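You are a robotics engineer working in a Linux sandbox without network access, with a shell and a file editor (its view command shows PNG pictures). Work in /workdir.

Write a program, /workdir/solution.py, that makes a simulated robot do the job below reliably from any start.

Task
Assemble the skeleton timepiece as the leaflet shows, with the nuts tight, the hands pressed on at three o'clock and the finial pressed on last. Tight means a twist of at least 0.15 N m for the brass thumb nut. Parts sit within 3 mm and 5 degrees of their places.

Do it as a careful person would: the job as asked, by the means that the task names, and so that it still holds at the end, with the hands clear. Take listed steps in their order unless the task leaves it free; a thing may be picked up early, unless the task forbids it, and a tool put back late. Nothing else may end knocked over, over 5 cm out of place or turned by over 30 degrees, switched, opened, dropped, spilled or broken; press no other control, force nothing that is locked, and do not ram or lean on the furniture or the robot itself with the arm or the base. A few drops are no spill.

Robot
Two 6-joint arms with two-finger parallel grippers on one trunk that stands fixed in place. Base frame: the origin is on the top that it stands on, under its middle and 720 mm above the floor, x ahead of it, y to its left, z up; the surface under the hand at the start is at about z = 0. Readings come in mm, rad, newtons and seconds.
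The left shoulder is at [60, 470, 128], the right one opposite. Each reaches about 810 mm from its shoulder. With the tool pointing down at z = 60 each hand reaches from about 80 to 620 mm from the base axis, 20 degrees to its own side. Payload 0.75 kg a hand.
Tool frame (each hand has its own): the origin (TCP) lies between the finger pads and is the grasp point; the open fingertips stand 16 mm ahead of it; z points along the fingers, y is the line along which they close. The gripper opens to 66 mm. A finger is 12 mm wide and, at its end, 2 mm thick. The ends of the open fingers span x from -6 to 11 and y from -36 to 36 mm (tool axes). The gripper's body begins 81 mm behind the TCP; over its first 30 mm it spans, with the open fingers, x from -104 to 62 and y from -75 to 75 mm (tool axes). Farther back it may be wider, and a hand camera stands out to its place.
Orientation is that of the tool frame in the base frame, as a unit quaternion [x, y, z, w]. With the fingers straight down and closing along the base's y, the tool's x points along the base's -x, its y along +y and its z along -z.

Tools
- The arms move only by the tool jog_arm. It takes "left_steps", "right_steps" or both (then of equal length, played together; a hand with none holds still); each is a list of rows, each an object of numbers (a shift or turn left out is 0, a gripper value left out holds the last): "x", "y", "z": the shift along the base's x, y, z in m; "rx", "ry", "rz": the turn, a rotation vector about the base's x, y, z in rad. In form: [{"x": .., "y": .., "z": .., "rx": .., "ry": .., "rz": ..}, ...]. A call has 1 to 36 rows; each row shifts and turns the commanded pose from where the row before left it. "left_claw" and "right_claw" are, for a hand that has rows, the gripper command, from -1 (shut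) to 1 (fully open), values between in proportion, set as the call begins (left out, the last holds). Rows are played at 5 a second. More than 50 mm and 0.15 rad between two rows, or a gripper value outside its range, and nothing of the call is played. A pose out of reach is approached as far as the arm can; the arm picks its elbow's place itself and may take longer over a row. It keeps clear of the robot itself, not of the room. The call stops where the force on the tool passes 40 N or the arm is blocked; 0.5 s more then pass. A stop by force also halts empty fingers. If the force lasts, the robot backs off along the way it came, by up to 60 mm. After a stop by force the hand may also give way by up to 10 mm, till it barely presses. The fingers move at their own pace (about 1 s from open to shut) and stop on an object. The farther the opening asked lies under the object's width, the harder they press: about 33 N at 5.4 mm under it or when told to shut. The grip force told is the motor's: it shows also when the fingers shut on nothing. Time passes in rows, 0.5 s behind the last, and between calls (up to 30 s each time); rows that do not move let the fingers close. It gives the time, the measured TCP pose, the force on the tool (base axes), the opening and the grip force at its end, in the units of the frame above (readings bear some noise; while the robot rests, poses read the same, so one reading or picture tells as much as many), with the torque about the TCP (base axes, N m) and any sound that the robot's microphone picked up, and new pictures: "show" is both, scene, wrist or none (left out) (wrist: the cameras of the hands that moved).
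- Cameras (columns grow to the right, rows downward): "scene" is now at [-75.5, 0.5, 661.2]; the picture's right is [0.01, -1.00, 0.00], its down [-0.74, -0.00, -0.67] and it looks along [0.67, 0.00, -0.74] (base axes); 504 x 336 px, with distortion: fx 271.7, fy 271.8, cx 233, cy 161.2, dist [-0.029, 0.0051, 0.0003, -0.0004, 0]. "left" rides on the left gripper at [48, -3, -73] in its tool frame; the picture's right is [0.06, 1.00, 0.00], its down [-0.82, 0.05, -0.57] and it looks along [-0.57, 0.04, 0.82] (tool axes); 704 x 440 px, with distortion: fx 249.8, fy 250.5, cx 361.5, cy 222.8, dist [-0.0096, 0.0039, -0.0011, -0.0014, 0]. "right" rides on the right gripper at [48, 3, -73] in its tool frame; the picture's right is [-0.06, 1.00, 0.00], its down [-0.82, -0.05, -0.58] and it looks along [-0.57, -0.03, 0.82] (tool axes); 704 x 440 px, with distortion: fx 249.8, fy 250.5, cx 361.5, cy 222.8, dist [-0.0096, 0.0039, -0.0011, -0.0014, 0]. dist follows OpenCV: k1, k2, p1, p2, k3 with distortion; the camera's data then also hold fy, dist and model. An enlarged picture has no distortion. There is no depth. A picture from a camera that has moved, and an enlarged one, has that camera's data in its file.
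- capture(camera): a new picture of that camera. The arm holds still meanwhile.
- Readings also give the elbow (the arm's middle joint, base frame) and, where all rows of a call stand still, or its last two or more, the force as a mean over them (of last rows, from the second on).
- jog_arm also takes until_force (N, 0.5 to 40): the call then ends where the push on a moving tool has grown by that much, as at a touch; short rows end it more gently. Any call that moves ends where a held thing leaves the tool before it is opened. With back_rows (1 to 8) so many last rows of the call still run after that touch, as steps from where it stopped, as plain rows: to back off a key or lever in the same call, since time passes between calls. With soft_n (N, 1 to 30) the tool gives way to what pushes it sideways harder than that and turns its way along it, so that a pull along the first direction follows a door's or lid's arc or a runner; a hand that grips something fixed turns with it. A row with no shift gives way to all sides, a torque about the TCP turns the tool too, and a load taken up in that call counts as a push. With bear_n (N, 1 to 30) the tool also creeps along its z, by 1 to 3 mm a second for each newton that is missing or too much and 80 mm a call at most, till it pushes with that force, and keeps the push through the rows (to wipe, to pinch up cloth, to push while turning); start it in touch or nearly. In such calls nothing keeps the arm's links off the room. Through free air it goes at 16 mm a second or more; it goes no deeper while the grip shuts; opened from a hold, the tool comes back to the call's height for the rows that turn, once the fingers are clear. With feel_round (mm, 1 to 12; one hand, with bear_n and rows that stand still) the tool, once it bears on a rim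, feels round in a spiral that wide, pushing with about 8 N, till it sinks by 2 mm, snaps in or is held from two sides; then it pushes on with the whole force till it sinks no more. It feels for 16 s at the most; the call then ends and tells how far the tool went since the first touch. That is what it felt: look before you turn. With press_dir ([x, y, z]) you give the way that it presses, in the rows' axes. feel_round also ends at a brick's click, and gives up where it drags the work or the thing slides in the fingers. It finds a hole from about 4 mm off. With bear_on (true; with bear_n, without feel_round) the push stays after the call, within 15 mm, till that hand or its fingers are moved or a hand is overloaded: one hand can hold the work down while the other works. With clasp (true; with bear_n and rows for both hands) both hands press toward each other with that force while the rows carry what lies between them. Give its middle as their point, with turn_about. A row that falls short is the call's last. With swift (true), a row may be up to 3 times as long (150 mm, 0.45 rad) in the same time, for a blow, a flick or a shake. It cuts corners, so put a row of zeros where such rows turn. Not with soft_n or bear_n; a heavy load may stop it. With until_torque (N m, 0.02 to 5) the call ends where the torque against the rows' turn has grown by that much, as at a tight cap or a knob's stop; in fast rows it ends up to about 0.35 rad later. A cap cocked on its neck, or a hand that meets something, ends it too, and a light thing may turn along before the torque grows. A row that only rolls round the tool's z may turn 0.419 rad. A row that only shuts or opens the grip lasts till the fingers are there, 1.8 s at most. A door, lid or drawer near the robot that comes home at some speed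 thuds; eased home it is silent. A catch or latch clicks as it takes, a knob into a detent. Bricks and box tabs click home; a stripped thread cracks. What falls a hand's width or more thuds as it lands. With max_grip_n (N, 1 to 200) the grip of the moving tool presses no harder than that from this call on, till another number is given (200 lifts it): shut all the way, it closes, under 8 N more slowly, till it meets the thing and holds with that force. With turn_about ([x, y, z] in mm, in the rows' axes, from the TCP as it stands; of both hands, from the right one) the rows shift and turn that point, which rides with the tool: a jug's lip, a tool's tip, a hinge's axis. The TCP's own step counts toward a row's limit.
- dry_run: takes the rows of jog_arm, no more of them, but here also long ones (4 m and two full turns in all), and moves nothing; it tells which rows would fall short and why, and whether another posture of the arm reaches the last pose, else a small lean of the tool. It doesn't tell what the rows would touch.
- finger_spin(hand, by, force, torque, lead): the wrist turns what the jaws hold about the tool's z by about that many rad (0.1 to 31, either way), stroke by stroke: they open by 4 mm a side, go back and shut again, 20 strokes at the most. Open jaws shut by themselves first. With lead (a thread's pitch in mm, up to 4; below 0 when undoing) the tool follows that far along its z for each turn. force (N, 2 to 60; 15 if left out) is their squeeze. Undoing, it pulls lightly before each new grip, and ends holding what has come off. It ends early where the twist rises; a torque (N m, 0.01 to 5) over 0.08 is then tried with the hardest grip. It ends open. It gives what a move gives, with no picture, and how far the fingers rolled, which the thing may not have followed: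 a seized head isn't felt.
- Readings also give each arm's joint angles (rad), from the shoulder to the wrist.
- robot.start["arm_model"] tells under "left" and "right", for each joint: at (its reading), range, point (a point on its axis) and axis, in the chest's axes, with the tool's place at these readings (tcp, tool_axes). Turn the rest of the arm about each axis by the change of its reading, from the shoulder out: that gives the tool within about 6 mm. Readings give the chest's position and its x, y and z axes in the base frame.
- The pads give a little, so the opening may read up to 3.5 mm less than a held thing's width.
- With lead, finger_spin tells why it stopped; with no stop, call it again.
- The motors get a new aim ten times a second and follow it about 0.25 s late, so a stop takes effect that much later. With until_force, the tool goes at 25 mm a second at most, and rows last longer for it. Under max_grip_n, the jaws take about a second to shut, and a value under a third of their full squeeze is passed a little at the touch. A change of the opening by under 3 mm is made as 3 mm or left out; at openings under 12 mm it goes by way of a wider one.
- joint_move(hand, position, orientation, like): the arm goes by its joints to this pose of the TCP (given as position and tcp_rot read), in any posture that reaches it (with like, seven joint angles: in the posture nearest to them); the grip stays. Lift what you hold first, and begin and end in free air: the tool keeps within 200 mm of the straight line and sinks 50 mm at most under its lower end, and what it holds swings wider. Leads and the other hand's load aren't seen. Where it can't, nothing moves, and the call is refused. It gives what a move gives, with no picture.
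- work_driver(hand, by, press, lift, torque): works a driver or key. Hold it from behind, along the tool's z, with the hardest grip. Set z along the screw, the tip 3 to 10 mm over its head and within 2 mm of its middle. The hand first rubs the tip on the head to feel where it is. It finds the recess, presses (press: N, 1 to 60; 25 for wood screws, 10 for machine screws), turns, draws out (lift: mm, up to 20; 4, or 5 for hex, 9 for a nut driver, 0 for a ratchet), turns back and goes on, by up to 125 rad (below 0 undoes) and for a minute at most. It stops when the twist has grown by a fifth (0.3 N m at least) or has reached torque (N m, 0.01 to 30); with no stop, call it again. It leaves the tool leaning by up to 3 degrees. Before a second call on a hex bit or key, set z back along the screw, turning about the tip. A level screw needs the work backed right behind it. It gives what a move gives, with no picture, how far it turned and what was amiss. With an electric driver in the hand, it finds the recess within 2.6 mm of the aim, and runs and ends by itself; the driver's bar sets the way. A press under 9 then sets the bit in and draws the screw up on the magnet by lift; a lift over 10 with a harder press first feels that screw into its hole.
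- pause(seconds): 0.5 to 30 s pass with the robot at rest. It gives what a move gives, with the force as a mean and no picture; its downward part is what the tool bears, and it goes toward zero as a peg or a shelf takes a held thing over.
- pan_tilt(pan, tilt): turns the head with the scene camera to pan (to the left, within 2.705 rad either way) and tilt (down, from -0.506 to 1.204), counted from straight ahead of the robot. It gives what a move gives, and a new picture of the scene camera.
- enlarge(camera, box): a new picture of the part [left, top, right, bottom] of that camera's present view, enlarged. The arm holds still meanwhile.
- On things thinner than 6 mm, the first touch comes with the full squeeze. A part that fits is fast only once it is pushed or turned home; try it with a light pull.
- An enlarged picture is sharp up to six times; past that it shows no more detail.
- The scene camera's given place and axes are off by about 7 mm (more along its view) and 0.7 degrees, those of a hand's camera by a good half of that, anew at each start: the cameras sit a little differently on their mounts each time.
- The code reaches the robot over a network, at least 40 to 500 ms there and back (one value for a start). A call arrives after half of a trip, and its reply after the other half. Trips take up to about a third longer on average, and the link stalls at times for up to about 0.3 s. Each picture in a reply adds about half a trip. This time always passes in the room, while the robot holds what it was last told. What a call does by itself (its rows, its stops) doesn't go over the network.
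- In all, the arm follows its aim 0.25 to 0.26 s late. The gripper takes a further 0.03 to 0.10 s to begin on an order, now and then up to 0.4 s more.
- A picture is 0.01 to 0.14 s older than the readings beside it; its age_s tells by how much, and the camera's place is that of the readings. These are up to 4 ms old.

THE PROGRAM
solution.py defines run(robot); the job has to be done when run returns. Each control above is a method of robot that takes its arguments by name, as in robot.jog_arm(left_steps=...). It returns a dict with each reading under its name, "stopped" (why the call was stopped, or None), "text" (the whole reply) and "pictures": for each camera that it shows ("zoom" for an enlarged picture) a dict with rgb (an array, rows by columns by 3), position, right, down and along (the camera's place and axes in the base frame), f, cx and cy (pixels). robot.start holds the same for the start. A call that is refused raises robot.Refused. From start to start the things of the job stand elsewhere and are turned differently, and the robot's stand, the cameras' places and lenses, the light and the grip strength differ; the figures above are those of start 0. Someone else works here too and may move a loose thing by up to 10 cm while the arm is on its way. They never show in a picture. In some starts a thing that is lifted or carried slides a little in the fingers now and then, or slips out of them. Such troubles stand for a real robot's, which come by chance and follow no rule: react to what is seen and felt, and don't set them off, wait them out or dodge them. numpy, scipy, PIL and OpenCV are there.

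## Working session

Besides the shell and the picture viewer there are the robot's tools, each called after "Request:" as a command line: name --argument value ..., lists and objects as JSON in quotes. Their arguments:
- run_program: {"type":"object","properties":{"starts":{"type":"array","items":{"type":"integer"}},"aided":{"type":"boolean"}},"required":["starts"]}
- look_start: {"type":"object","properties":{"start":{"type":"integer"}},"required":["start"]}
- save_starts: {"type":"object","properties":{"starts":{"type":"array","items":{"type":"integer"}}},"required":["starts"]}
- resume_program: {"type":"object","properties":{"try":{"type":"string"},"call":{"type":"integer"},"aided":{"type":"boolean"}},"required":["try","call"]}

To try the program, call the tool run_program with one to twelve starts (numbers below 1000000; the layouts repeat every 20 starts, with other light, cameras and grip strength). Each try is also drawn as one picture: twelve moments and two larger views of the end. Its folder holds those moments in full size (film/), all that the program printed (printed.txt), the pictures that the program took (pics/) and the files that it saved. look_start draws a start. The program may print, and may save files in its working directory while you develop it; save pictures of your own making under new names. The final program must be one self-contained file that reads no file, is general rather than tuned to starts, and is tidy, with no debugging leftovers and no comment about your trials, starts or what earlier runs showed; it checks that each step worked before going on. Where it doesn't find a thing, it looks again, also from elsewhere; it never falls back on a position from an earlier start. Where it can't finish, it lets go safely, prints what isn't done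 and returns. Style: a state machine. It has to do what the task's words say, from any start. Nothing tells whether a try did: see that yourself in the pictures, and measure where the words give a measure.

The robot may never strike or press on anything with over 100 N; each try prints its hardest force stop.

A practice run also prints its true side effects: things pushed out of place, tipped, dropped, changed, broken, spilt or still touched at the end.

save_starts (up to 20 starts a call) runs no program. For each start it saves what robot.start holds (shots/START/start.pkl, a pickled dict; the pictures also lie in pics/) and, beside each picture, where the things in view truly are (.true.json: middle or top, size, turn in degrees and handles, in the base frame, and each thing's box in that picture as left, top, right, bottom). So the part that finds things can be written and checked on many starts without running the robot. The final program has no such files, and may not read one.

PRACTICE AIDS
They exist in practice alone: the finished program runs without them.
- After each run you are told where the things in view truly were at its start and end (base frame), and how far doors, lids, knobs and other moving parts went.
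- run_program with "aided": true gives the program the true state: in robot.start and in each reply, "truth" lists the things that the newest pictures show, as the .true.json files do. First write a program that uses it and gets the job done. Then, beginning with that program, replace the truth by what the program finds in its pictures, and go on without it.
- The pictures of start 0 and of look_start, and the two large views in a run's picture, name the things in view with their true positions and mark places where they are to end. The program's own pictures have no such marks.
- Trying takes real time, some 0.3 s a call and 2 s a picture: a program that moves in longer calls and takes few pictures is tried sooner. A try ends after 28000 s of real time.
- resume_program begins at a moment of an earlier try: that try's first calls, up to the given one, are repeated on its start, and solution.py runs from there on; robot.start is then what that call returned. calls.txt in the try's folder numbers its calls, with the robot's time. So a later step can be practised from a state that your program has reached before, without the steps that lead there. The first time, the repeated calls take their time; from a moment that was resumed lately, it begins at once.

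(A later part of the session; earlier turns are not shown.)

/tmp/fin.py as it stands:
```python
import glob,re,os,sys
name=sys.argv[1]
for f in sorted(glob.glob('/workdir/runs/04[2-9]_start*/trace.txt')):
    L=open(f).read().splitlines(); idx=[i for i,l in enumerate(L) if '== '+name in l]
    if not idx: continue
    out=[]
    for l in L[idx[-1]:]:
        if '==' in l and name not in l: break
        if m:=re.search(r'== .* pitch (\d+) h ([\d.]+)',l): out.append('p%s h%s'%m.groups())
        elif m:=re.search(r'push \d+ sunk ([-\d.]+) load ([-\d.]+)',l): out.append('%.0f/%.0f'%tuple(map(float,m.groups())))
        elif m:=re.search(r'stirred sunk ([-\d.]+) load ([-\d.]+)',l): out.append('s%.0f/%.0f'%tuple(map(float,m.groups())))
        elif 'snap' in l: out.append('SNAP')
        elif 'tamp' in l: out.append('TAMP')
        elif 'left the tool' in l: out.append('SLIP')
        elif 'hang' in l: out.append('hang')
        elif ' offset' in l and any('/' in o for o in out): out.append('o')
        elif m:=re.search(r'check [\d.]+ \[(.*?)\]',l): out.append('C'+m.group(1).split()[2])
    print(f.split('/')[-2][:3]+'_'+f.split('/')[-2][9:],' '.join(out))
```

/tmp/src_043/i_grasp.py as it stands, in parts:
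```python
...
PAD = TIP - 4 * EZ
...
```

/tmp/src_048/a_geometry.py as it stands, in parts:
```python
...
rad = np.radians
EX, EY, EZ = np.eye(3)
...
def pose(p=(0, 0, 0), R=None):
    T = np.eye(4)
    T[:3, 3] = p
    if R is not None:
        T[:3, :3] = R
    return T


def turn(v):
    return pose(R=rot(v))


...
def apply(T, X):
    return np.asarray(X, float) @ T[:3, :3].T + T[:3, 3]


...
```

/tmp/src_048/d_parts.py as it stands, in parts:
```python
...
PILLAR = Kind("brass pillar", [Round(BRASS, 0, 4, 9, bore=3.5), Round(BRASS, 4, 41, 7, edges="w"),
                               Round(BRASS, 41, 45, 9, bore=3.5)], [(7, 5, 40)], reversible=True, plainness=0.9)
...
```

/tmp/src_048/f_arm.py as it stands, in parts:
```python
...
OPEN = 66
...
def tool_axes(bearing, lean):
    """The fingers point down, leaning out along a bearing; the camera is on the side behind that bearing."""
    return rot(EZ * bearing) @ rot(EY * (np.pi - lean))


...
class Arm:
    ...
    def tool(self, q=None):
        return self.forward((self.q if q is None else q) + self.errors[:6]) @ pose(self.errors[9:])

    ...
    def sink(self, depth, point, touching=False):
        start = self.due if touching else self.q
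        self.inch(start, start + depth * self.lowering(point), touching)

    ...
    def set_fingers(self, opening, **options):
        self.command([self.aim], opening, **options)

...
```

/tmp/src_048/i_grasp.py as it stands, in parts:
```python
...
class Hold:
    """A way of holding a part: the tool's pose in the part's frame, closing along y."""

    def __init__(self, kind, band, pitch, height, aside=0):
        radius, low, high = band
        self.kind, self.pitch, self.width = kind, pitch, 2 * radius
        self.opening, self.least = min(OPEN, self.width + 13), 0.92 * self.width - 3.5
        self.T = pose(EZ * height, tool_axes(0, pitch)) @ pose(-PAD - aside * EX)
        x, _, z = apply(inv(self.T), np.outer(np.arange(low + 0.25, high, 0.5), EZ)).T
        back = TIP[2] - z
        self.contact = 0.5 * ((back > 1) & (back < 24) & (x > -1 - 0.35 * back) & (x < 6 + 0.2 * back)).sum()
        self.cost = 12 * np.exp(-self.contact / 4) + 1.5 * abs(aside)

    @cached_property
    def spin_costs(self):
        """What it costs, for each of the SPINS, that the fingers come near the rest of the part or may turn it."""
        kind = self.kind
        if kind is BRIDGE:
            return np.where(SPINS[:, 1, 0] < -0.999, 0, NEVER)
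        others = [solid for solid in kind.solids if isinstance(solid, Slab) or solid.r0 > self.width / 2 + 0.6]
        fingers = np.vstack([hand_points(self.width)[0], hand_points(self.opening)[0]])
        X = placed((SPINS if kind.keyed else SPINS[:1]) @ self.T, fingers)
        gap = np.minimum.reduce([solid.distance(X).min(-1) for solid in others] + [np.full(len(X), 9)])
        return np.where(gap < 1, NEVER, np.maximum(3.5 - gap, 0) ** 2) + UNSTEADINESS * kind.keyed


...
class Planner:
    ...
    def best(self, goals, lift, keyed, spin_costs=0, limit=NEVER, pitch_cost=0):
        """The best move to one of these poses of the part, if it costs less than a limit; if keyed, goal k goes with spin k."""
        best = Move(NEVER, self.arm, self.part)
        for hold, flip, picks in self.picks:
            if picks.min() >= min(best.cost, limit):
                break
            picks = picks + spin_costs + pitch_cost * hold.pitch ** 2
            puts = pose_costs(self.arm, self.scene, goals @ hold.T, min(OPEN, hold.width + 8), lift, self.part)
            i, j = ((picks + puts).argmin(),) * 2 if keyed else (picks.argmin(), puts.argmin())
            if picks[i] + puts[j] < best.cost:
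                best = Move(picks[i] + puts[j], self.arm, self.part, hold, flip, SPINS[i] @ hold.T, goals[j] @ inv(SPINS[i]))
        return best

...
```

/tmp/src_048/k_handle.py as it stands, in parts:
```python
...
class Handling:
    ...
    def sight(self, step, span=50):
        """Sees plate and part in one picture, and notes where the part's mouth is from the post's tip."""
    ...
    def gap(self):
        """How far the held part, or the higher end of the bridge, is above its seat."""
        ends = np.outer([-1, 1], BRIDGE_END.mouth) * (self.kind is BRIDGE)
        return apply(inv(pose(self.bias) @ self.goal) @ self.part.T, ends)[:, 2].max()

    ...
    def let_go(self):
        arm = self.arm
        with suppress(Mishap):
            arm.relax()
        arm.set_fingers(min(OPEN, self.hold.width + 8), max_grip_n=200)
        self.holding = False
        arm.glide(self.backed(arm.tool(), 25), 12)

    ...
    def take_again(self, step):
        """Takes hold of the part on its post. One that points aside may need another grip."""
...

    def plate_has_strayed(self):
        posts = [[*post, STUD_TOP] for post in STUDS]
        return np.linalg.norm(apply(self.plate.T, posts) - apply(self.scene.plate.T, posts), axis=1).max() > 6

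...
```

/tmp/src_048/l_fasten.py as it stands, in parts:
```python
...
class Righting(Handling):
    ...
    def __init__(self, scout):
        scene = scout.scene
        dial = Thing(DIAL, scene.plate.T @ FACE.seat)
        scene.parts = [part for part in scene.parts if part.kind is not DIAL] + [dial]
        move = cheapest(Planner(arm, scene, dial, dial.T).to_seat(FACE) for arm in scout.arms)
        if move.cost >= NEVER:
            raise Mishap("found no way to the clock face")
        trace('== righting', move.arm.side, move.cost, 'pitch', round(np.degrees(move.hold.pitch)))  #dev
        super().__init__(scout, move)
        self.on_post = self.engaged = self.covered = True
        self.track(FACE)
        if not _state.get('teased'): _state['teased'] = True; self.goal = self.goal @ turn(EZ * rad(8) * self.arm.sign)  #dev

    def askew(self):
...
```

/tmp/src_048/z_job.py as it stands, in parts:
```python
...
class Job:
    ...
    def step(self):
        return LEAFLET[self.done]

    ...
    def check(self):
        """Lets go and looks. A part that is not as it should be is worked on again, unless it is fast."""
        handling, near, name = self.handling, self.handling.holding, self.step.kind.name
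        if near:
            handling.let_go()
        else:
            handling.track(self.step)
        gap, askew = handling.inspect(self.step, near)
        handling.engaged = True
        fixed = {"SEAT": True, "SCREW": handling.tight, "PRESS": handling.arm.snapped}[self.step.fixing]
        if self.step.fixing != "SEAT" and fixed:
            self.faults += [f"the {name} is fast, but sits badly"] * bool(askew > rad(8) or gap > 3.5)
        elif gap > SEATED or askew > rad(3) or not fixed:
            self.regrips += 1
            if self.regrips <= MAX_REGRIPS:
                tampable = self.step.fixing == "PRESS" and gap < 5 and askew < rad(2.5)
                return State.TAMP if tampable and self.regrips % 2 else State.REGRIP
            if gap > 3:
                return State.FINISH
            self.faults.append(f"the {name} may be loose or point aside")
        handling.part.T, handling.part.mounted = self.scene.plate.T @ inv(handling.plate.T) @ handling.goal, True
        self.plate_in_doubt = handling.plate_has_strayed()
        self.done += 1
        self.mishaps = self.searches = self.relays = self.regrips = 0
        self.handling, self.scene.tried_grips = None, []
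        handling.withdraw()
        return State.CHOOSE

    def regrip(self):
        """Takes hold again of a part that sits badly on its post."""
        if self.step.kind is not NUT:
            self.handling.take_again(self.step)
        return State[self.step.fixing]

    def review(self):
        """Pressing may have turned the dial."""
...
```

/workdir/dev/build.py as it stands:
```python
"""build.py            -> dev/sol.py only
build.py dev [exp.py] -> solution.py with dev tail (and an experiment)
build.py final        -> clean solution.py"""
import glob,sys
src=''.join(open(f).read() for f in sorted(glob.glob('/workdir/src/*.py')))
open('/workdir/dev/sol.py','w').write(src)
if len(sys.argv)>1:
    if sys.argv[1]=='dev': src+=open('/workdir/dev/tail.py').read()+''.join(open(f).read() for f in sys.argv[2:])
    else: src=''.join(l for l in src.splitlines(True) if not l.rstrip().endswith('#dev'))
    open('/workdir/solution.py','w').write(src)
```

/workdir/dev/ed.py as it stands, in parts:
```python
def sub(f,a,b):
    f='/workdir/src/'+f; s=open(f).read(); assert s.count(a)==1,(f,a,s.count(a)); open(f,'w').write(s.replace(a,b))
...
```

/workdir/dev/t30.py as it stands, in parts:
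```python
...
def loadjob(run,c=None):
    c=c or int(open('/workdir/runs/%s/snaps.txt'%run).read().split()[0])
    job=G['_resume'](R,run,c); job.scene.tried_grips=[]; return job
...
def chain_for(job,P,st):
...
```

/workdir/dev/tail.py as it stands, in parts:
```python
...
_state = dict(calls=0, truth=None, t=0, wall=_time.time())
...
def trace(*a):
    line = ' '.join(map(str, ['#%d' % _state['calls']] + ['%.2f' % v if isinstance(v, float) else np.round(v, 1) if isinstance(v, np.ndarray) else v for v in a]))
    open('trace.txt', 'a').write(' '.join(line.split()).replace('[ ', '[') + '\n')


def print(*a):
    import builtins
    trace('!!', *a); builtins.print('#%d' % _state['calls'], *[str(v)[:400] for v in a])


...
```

```bash
cd /workdir; ls runs | tail -12; awk '/== minute/{f=1} f' runs/048_start146/trace.txt | cut -c1-190 | head -90
```

```text
047_start133
047_start135
047_start136
047_start138
048_start140
048_start142
048_start143
048_start144
048_start146
048_start150
048_start154
048_start159
#1087 == minute hand right final cost 47.38 pitch -20 h 7.09 from [511.6 -401.8 5. ] 0 to [393.6 36.9 109. ] 0
#1091 find 0.88 [510.6 -400.6 -2.8] [-1. 1.1 -2.8] 0.19
#1093 find 0.83 [510.6 -400.9 -1. ] [-0. -0.2 1.8] 0.20
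#1097 reach 0 0.60 [1. -0.9 2.1] 8.34
#1098 reach 0 0.60 [0.9 -1.9 1.2] 8.50
#1099 reach 0 0 [0.9 -1.7 1.2] 6.39
#1100 shut 10.80 12.40 [1.6 -1.4 -0.7] [-4. -2.6 1.4]
#1102 held 0.74 pad [0.7 -0.1 1.4] turn [-0.7 -3.3 0.9] opening 10.80
#1105 held 0.74 pad [0.1 -0. -0.6] turn [-0.1 -0.5 -0.3] opening 10.80
#1105 plate 0.91 187 [-0.9 -0.4 -0.7] [-0. -0. -0.4]
#1105 offset [4.5 -1.2 23.2] tilt [-0.3 0.3 -0.2] [9.6 19.7 3.2]
#1107 held 0.73 pad [-0.4 -0. 1.3] turn [-0. -0.4 0. ] opening 10.80
#1107 offset [-0.9 1. 6.1] tilt [0.2 0.5 -0.1] [9.6 16.8 2.4]
#1109 offset [-1. -1.7 6.4] tilt [-0.6 0.4 0.2] [-5.6 -9.7 -4.2]
#1111 offset [-0.1 -0.6 7.9] tilt [-0.4 0.3 0. ] [-5.6 -11.5 -3.7]
#1113 offset [1.3 2.3 -2.3] tilt [-1. -0.3 -0.2] [3.2 7.4 9.9]
#1113 stir
#1115 offset [4.1 6.5 -11.7] tilt [-0.6 -0.9 -0.6] [0.2 -1.2 -1.5]
#1115 blocked; bias [0. 0. 0.]
#1117 offset [2.4 6. 6.1] tilt [0.6 -1.8 0.1] [3.9 8.5 -1.3]
#1119 offset [-0.7 -0.7 1.7] tilt [-0.7 -0.1 -1.3] [2.3 3. -0.2]
#1121 offset [-0.2 -0.1 4.9] tilt [-0.5 -0.2 -1.1] [0.4 1.2 -2.9]
#1123 offset [-0.9 -0. -9.6] tilt [-1.8 0.4 -1.3] [-8.1 -11. -2.3]
#1125 offset [-0.4 0.6 -14.9] tilt [-0.2 0.1 -0.3] [6.8 16.2 2.1]
#1126 check 0.85 [-0.4 0.6 2.4] [-0.1 -0.1 -0.5] []
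#1127 push 0 sunk 2.99 load -2.95 [6. 9.4 0.4] []
#1128 push 1 sunk 3.24 load 0.48 [12. 19.3 7.3] []
#1129 push 2 sunk 3.58 load 2.39 [8.8 12.2 6.9] []
#1130 held 0.87 pad [0.5 -0.1 -0.1] turn [-0.5 1.6 -0.4] opening 10.80
#1130 offset [-1.5 0.4 -18.7] tilt [1.9 1.2 -1. ] [8.8 12.2 6.9]
#1131 check 0.86 [-1. -0. -1.6] [0.9 0.6 -0.6] []
#1132 push 3 sunk 6.50 load 5.58 [10.7 14.2 10.9] []
#1136 check 0.86 [-0.3 0. -2.2] [0.3 0.4 -1.1] []
#1140 find 0.67 [393.4 37.3 106.9] [1.7 1.1 1.4] 0.06
#1142 find 0.63 [393. 36.8 108. ] [-0.4 -0.5 1.1] 0.08
#1144 reach 0.66 0.60 [0.7 1.1 -1. ] -0.39
#1146 reach 2 0.60 [0.4 0.2 0.3] -1.18
#1149 tamp 20.00 [0.6 -0.2 11.1] []
#1150 push 0 sunk 0.38 load 8.37 [1.4 2.4 9.2] []
#1151 push 1 sunk 0.50 load 8.44 [5.5 9. 11.6] []
#1152 push 2 sunk 0.51 load 10.24 [3.1 4.6 11.9] []
#1153 push 3 sunk 0.52 load 14.11 [3.4 6.5 16.3] []
#1154 push 4 sunk 0.80 load 14.99 [-3.7 -3.5 13.5] []
#1155 push 5 sunk 0.84 load 16.77 [6.2 10. 20.3] []
#1156 push 6 sunk 1.01 load 20.71 [6.7 11.5 24.7] []
#1157 !! stopped jog_arm stopped in row 4 (right hand): the force on the tool passed its limit at 40 N (the readings are from after the stop); the commanded pose is now the me
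#1164 plate 0.67 118 [-0.7 -0.8 -0.1] [-0.1 -0.4 -0.4]
#1164 check 0.87 [1.7 0.2 -1.3] [0.2 0.3 -0.7] []
#1168 find 0.83 [391.6 35.9 105.9] [-3.1 -0.4 -1.7] 0.13
#1170 find 0.85 [392. 35.6 107. ] [0.4 -0.3 1.1] 0.16
#1173 reach 2 0.60 [1.1 -0.6 -2.3] 2.52
#1174 reach 2 0.60 [0.8 0.7 1.1] -3.88
#1176 reach 0 0.60 [0.5 0. 0.2] 2.29
#1177 shut 11.00 12.40 [1.1 -0.1 1.5] [3.6 6.2 5.9]
#1178 held 0.88 pad [-0. -0. -0.6] turn [-0.6 -0.8 -0.4] opening 11.00
#1178 plate 0.77 121 [-1. -0.1 -1.5] [0. -0.3 -0.3]
#1178 offset [-0.1 -0.3 -18.5] tilt [-0.9 0.4 -0.5] [3.6 6.2 5.9]
#1180 offset [-0.1 -0.2 -18.4] tilt [-0.4 0.3 -0.6] [9.4 18.5 1.7]
#1181 check 0.89 [-0.1 -0.3 -1.4] [-0.5 0.2 -0.6] []
#1182 push 0 sunk -0.15 load -0.98 [10.9 17.1 5.1] []
#1183 push 1 sunk 0.00 load -1.14 [8.6 8.5 2.4] []
#1184 push 2 sunk 0.14 load 3.86 [16.7 20.7 11.8] []
#1185 offset [-0.6 0. -18.6] tilt [0.9 1.4 -1. ] [16.7 20.7 11.8]
#1186 check 0.89 [-0.4 -0.1 -1.6] [-0. 0.2 -0.8] []
#1187 push 3 sunk 4.70 load 5.75 [6.1 3.8 7.7] []
#1188 held 0.75 pad [4. -0.1 0.6] turn [-0.8 1.2 -0.2] opening 11.00
#1188 offset [-0.7 0.1 -22.6] tilt [0.2 1.1 -1. ] [6.1 3.8 7.7]
#1189 check 0.88 [-0.4 -0.1 -1.3] [-0.1 0.5 -0.9] []
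#1190 push 4 sunk 4.82 load 9.47 [12.6 16.6 15.7] []
#1191 held 0.85 pad [0.7 0.1 -0.5] turn [-1. 3.1 -0.3] opening 11.00
#1191 offset [-0.1 0.1 -21.8] tilt [0.2 -1.9 -1.1] [12.6 16.6 15.7]
#1192 check 0.88 [-0.4 -0.1 -1.3] [-0.1 0.5 -0.9] []
#1193 push 5 sunk 4.93 load 11.65 [13.6 17.2 18.2] []
#1194 offset [-0. 0. -21.7] tilt [0.1 -2.7 -1.1] [13.6 17.2 18.2]
#1195 check 0.88 [-0.4 -0.1 -1.2] [-0. 0.6 -0.9] []
#1196 push 6 sunk 4.96 load 13.95 [4.6 1.6 15.1] []
#1197 offset [-0. 0. -21.7] tilt [0. -2.8 -1.1] [4.6 1.6 15.1]
#1198 check 0.88 [-0.4 -0.1 -1.2] [0. 0.5 -0.9] []
#1199 push 7 sunk 4.98 load 16.63 [6.4 2.5 18.3] []
#1200 offset [-0. 0.1 -21.9] tilt [-0.1 -3.2 -1.1] [6.4 2.5 18.3]
#1201 check 0.89 [-0.5 0. -1.3] [0. 0.6 -0.9] []
#1202 !! stopped jog_arm stopped in row 5 (right hand): the force on the tool passed its limit at 40 N (the readings are from after the stop); the commanded pose is now the me
#1206 check 0.87 [-0.4 -0.2 -2.5] [-0.2 0.2 -0.9] []
#1211 find 0.69 [392.6 36.4 107. ] [1.9 1.6 1.7] 0.25
#1213 find 0.65 [392. 35.6 107.8] [-0.6 -0.9 0.9] 0.25
#1215 reach 0.69 0.60 [1. 0.3 -1. ] -0.90
#1217 reach 2 0.60 [-0.8 0.1 0.9] 0.22
#1219 reach 0 0.60 [-0.6 -0.2 0.6] -0.40
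#1221 tamp 20.00 [-0.3 -0.9 11.1] []
#1222 push 0 sunk 0.19 load 6.62 [-7.8 -12.1 2.3] []
```

```bash
cd /workdir; python /tmp/fin.py minute | tail -28 | cut -c1-220; echo; python /tmp/fin.py hour | tail -24 | cut -c1-200
```

```text
045_55 p0 h6.33 C0.4 0/1 0/3 SNAP 1/2 C-1.
045_58 C1.7 2/4 SNAP 3/5 C-1.7
045_59 C9.3 C2.8 2/-6 2/3 2/4 3/4 SNAP 5/7 C-0.7
045_72 p0 h6.33 C1.6 -0/0 SNAP 1/1 C-0.1
045_73 C7.1 C3. 3/-3 3/1 4/7 o C-0. SNAP 8/8 C-1.
045_77 C7.8 C3.1 -0/1 -0/5 SNAP 1/6 C-2.9
046_105 C7.6 C3.9 2/7 SNAP 3/10 C-1.4
046_107 C0.6 SNAP 2/-1 C-1.1
046_108 p0 h6.33 C0.5 -0/-0 0/4 SNAP 1/4 C-0.5
046_109 C5.4 C0.7 1/7 SNAP 2/8 C-0.9
046_111 C9.6 C6.4 1/8 SNAP 2/9 C-0.9
046_112 p0 h6.33 C-0.3 1/1 1/3 1/5 SNAP 2/8 C-1.9
046_117 p0 h9.00 C1.1 2/-3 2/3 2/5 SNAP 3/7 C-2.2
047_121 C8. C1.3 3/-3 3/1 SNAP 5/4 C-2.9
047_124 C6.7 C3. SNAP 1/8 C-2.1
047_132 p0 h9.00 C9. C4.4 SNAP 1/8 C-0.3
047_133 C4.3 C9. hang 0/-1 3/-1 4/1 o C-1.1 9/6 o C-1. SNAP o C-2.1 C-1.6
047_135 p0 h6.33 C0.2 1/-1 1/3 1/5 SNAP 2/8 C-1.4
047_136 p0 h6.33 C0.7 -0/6 SNAP 1/7 C-0.8
047_138 C0.7 -0/-0 0/1 0/6 SNAP 1/8 C-0.3
048_140 p0 h6.33 C2.6 -2/-0 1/2 1/10 SNAP 2/9 C-0.3
048_142 C1.4 0/-1 0/0 1/4 1/8 1/9 SNAP 4/11 C0.
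048_143 p0 h6.33 C0.7 1/6 SNAP 2/8 C-1.5
048_144 C0.4 1/0 1/-0 SNAP 2/2 C-2.
048_146 C2.4 3/-3 3/0 4/2 o C-1.6 6/6 C-2.2 TAMP 0/8 0/8 1/10 1/14 1/15 1/17 1/21 C-1.3 o o C-1.4 -0/-1 0/-1 0/4 o C-1.6 5/6 o C-1.3 5/9 o C-1.3 5/12 o C-1.2 5/14 o C-1.2 5/17 o C-1.3 C-2.5 TAMP 0/7 0/12 0/13 0/15 0/19 1
048_150 p0 h6.33 C10. C4.1 1/6 SNAP 2/9 C-0.6
048_154 p0 h6.33 C9.6 C6. 3/6 SNAP 4/8 C-2.
048_159 C9.1 C4.2 SNAP 2/7 C-0.

045_77 p0 h9.00 C12.7 C4.7 SNAP 2/10 C-2.3 C-3.1
046_105 p20 h9.00 C5.4 C2.7 2/-1 2/2 7/5 o C0.5 o C0.3 C-0.2 TAMP 1/6 1/9 SNAP 2/12 C-1.4
046_107 p0 h9.00 C9.5 C6. 3/6 SNAP 4/8 C-2.1 C-1.7
046_108 p0 h9.00 C14.1 C8.5 SNAP 2/8 C-0.1
046_109 p20 h9.00 C5.9 C1.5 1/-4 1/1 SNAP 4/4 C-0.6
046_111 p10 h9.00 C6. C1. 0/-4 0/1 1/7 2/11 3/10 SNAP 5/12 C-0.8
046_112 p0 h9.00 C7.9 C5.5 1/6 SNAP 2/9 C-0.2
046_117 p0 h9.00 C9.8 C6.6 SNAP 1/6 C-1.1
047_121 p20 h9.00 C5.4 C0.7 0/4 0/-0 0/3 2/5 SNAP 4/7 C-1.
047_124 p10 h9.00 C7.8 C3.2 SNAP 1/3 C0.7
047_130 C8.8 C2.7 2/-1 2/2 2/5 2/7 SNAP 3/9 C-0.6
047_132 p10 h9.00 C6.2 C0.9 SNAP 1/9 C-0.5
047_133 p0 h9.00 C14.8 C8.8 hang hang hang hang 2/-4 2/-3 3/1 3/5 SNAP 4/7 C-0.5
047_135 p0 h9.00 C9.3 C0.9 SNAP 1/4 C-0.6
047_136 p0 h9.00 C9.3 C0.8 0/4 SNAP 1/5 C-0.8
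047_138 p20 h9.00 C7.9 C3.5 SNAP 1/5 C-0.4
048_140 p0 h9.00 C6.1 C2.1 hang hang hang hang hang SNAP 0/-0 C0.1
048_142 p20 h9.00 C8.5 C1.9 1/-4 1/0 1/4 SNAP 3/4 C-0.6
048_143 C10.1 C1.6 0/-3 1/2 SNAP 2/3 C-2.2 C-0.3
048_144 p10 h9.00 C7.1 C1.8 1/-3 1/2 SNAP 2/3 C-0.6
048_146 p0 h9.00 C12.6 C6.4 SNAP 1/12 C-0.5
048_150 p0 h9.00 C3. C1.9 -0/3 o C1.9 o C3.8 -0/6 -0/9 SNAP 1/9 C0.
048_154 p20 h9.00 C10.3 C2.7 -0/6 SNAP 1/10 C-0.4
048_159 p20 h9.00 C4.6 C1.1 0/2 0/0 SNAP 3/4 C-0.6
```

```bash
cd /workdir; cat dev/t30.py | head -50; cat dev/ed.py
cat > /tmp/e1.py <<'EOF'
from ed import *
sub('l_fasten.py', """        if not _state.get('teased'): _state['teased'] = True; self.goal = self.goal @ turn(EZ * rad(8) * self.arm.sign)  #dev
""", "")
sub('i_grasp.py', '''    """A way of holding a part: the tool's pose in the part's frame, closing along y."""
''', '''    """A way of holding a part: the tool's pose in the part's frame, closing along y.

    The fingers come with one opening and leave with another, which has to pass a pillar's flange.
    """
''')
sub('i_grasp.py', """        self.T = pose(EZ * height, tool_axes(0, pitch))""", """        self.release = min(OPEN, self.width + (14 if kind is PILLAR else 8))
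        self.T = pose(EZ * height, tool_axes(0, pitch))""")
sub('i_grasp.py', "goals @ hold.T, min(OPEN, hold.width + 8), lift", "goals @ hold.T, hold.release, lift")
sub('k_handle.py', "arm.set_fingers(min(OPEN, self.hold.width + 8), max_grip_n=200)", "arm.set_fingers(self.hold.release, max_grip_n=200)")
sub('k_handle.py', '''    def plate_has_strayed(self):''', '''    def try_pull(self, step):
        """Tries a held part that seems to be home with a light pull, as its snap may have gone unheard."""
        arm = self.arm
        if self.gap() < 1:
            height = apply(arm.tool(), PAD)[2]
            arm.sink(-7, PAD)
            self.tight = apply(arm.tool(), PAD)[2] < height + 2.5
            trace('pull', apply(arm.tool(), PAD)[2] - height, arm.force)  #dev
            self.sight(step)

    def plate_has_strayed(self):''')
sub('z_job.py', '''        fixed = {"SEAT": True, "SCREW": handling.tight, "PRESS": handling.arm.snapped}[self.step.fixing]
''', '''        fixed = self.step.fixing == "SEAT" or handling.tight or self.step.fixing == "PRESS" and handling.arm.snapped
''')
sub('z_job.py', '''            self.handling.take_again(self.step)
        return State''', '''            self.handling.take_again(self.step)
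        if self.step.fixing == "PRESS" and self.regrips > 1:
            self.handling.try_pull(self.step)
        return State''')
EOF
cd dev; PYTHONPATH=.:$PYTHONPATH python /tmp/e1.py; cd ..; grep -n "width + 8\|\.tight" src/*.py | cut -c1-160
```

```text
"""t30.py RUNNO starts...: offline plan of all steps from the first choose snapshot; prints costly ones"""
from lg import *
src=open('/workdir/solution.py').read(); G={}; exec(src,G); G['trace']=lambda *a:None
class R: start={}; Refused=Exception
def loadjob(run,c=None):
    c=c or int(open('/workdir/runs/%s/snaps.txt'%run).read().split()[0])
    job=G['_resume'](R,run,c); job.scene.tried_grips=[]; return job
def tilt(T): return round(np.degrees(angle(T[:3,2],EZ)))
def chain_for(job,P,st):
    chain=[]; S=job.scene; S.tried_grips=[]
    for k in range(6):
        t=time.process_time()
        m=min((G['plan_move'](job.scout.arms,S,p,st,k) for p in P),key=lambda m:m.cost)
        chain.append('%s%d/%.0f'%(m.arm.side[0],round(np.degrees(m.hold.pitch)) if m.hold else 999,m.cost))
        if time.process_time()-t>6: chain[-1]+='{%.0fs}'%(time.process_time()-t)
        if m.final or not m.hold: break
        a=tilt(m.goal); rest=min(m.part.kind.ways_to_lay(),key=lambda w:abs(np.degrees(w[0])-a))[1]
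        chain[-1]+='(t%d>%d>%d)'%(tilt(m.part.T),a,round(np.degrees(rest)))
        T=m.goal
        if abs(np.degrees(rest)-a)>1:
            ax=unit(cross(EZ,T[:3,2])); Rn=rot(ax*(rest-rad(a)))@T[:3,:3]; k_=m.part.kind
            lvl=apply(T,k_.core)[:,2].min(); mid=apply(T,k_.centre); mid[2]=lvl-((k_.core-k_.centre)@Rn[2]).min(); T=pose(mid-Rn@k_.centre,Rn)
        m.part.T=T; P=[m.part]
    return m,'>'.join(chain)
if __name__=='__main__':
  for s in sys.argv[2:]:
    run='%s_start%s'%(sys.argv[1],s); job=loadjob(run); sc=job.scout; S=job.scene; out=[]; t=time.time()
    for st in G['LEAFLET']:
        P=[p for p in S.parts if p.kind is st.kind and not p.mounted]
        if not P: out.append('MISSING '+st.kind.name); continue
        m,c=chain_for(job,P,st)
        out.append(st.kind.name[:4]+':'+c)
        m.part.T,m.part.mounted=S.plate.T@st.seat,True
        if st.fixing=='SCREW':
            mv,sp=G['plan_strokes'](sc.arms,S,m.part,m.part.T); out[-1]+='[%s%d,%d]'%(mv.arm.side[0],np.degrees(mv.hold.pitch)+.5,len(sp))
    print(run,' '.join(out),'%.0fs'%(time.time()-t),flush=True)
def sub(f,a,b):
    f='/workdir/src/'+f; s=open(f).read(); assert s.count(a)==1,(f,a,s.count(a)); open(f,'w').write(s.replace(a,b))
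def between(f,a,b,new):
    f='/workdir/src/'+f; s=open(f).read(); i=s.index(a); j=s.index(b,i+1) if b else len(s); open(f,'w').write(s[:i]+new+s[j:])
src/k_handle.py:20:        self.genuine = self.holding = self.on_post = self.engaged = self.covered = self.tight = self.arm.snapped = False
src/k_handle.py:439:            self.tight = apply(arm.tool(), PAD)[2] < height + 2.5
src/l_fasten.py:110:                    self.tight = True
src/z_job.py:155:        self.handling.tighten()
src/z_job.py:175:        fixed = self.step.fixing == "SEAT" or handling.tight or self.step.fixing == "PRESS" and handling.arm.snapped
```

```bash
cd /workdir; cat > /tmp/pil.py <<'EOF'
from t30 import *
import glob,os
runs=[os.path.basename(p) for p in sorted(glob.glob('/workdir/runs/04[678]_start*'))][int(sys.argv[1])::2]
for run in runs:
    job=loadjob(run); S=job.scene; out=[]
    for st in G['LEAFLET'][:9]:
        P=[p for p in S.parts if p.kind is st.kind and not p.mounted]
        if not P: out.append('MISSING'); continue
        if st.kind is G['PILLAR']:
            m,c=chain_for(job,P,st); out.append(c+' h%.0f'%apply(m.hold.T,G['PAD'])[2]); part=m.part
        else: part=P[0]
        part.T,part.mounted=S.plate.T@st.seat,True
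    print(run,' | '.join(out),flush=True)
EOF
cd dev; (PYTHONPATH=.:$PYTHONPATH timeout 270 python /tmp/pil.py 0 > /tmp/old0.txt 2>&1 & PYTHONPATH=.:$PYTHONPATH timeout 270 python /tmp/pil.py 1 > /tmp/old1.txt 2>&1; wait); cd ..; python dev/build.py dev; cd dev; (PYTHONPATH=.:$PYTHONPATH timeout 270 python /tmp/pil.py 0 > /tmp/new0.txt 2>&1 & PYTHONPATH=.:$PYTHONPATH timeout 270 python /tmp/pil.py 1 > /tmp/new1.txt 2>&1; wait); paste -d'\n' <(cat /tmp/old0.txt /tmp/old1.txt) <(cat /tmp/new0.txt /tmp/new1.txt) | cut -c1-150
```

```text
046_start105 l-10/1 h17 | l50/6{8s}(t90>0>0)>r-10/1 h17
046_start105 l-10/1 h17 | l50/6{9s}(t90>0>0)>r-10/1 h17
046_start108 l-10/1 h17 | l-50/16{7s}(t90>0>0)>r-10/1 h17
046_start108 l-10/1 h17 | l-50/16{7s}(t90>0>0)>r-10/1 h17
046_start111 l-10/1 h17 | l-50/8{7s}(t89>0>0)>r-10/1 h17
046_start111 l-10/1 h17 | l-50/8{7s}(t89>0>0)>r-10/1 h17
046_start117 l-10/1 h17 | l50/7{8s}(t90>0>0)>r-10/1 h17
046_start117 l-10/1 h17 | l50/7{8s}(t90>0>0)>r-10/1 h17
047_start121 l-10/1 h17 | l-10/1(t0>0>0)>r-10/1 h17
047_start121 l-10/1 h17 | l-10/1(t0>0>0)>r-10/1 h17
047_start130 l-10/1 h17 | l-40/7{9s}(t89>0>0)>r-10/1 h17
047_start130 l-10/1 h17 | l-40/7{10s}(t89>0>0)>r-10/1 h17
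047_start133 MISSING | l-10/1 h17 | l-10/1(t0>0>0)>r-10/1 h17
047_start133 MISSING | l-10/1 h17 | l-10/1(t0>0>0)>r-10/1 h17
047_start136 l-10/1 h17 | l-10/1(t0>0>0)>r-10/1 h17
047_start136 l-10/1 h17 | l-10/1(t0>0>0)>r-10/1 h17
048_start140 l-10/1 h17 | l-10/1(t0>0>0)>r-10/1 h17
048_start140 l-10/1 h17 | l-10/1(t0>0>0)>r-10/1 h17
048_start143 l-10/1 h17 | r-10/2 h12
048_start143 l-10/1 h17 | r-10/2 h12
048_start146 l-10/1 h17 | l-10/1(t0>0>0)>r-10/1 h17
048_start146 l-10/1 h17 | l-10/1(t0>0>0)>r-10/1 h17
048_start154 l-10/1 h17 | l-10/1(t0>0>0)>r-10/1 h17
048_start154 l-10/1 h17 | l-10/1(t0>0>0)>r-10/1 h17
046_start107 l-10/1 h17 | r-30/10 h11
046_start107 l-10/1 h17 | r-30/10 h11
046_start109 l-10/1 h17 | r30/10 h12
046_start109 l-10/1 h17 | r30/10 h12
046_start112 l-10/1 h17 | l50/7(t91>0>0)>r-10/1 h17
046_start112 l-10/1 h17 | l50/7(t91>0>0)>r-10/1 h17
046_start118 l-10/1 h17 | l-40/9(t0>0>0)>r-10/1 h17
046_start118 l-10/1 h17 | l-40/9(t0>0>0)>r-10/1 h17
047_start124 l-10/1 h17 | l-50/9{7s}(t90>0>0)>r-10/1 h17
047_start124 l-10/1 h17 | l-50/9{8s}(t90>0>0)>r-10/1 h17
047_start132 l-10/1 h17 | l50/6(t90>0>0)>r-10/1 h17
047_start132 l-10/1 h17 | l50/6(t90>0>0)>r-10/1 h17
047_start135 l-10/1 h17 | l20/9 h17
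047_start135 l-10/1 h17 | l20/6 h12
047_start138 l-10/1 h17 | l-40/8(t0>0>0)>r-10/1 h17
047_start138 l-10/1 h17 | l-40/8(t0>0>0)>r-10/1 h17
048_start142 l-10/1 h17 | r-10/1 h17
048_start142 l-10/1 h17 | r-10/1 h17
048_start144 l-10/1 h17 | l-50/7{7s}(t90>0>0)>r-10/1 h17
048_start144 l-10/1 h17 | l-50/7{8s}(t90>0>0)>r-10/1 h17
048_start150 l-10/1 h17 | l-40/8{9s}(t90>0>0)>r-10/1 h17
048_start150 l-10/1 h17 | l-40/8{10s}(t90>0>0)>r-10/1 h17
048_start159 l-10/1 h17 | l50/7(t90>0>0)>r-10/1 h17
048_start159 l-10/1 h17 | l50/7(t90>0>0)>r-10/1 h17
```

```bash
cd /workdir; cat dev/stop.txt; rm -rf /tmp/src_049; cp -r src /tmp/src_049; grep -c teased solution.py; python dev/lint.py solution.py | grep -v "unused local" | head; df -h /workdir | tail -1
```

```text
99 99 150
0
undefined _experiment in _main
unused globals ['Hole', 'stud']
read, never set ['_getframe', 'as_matrix', 'as_quat', 'as_rotvec', 'co_name', 'f_code', 'format_exc', 'from_euler', 'from_matrix', 'from_quat', 'getsize', 'open', 'path', 'print', 'process_time', 'read', 'time', 'write']
set, never read ['__getattr__', '_defaults', 'check', 'choose', 'finish', 'leave', 'locate', 'pick', 'recover', 'regrip', 'relay', 'review', 'right', 'screw']
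/dev/vda        252G   27G   55G  33% /
```

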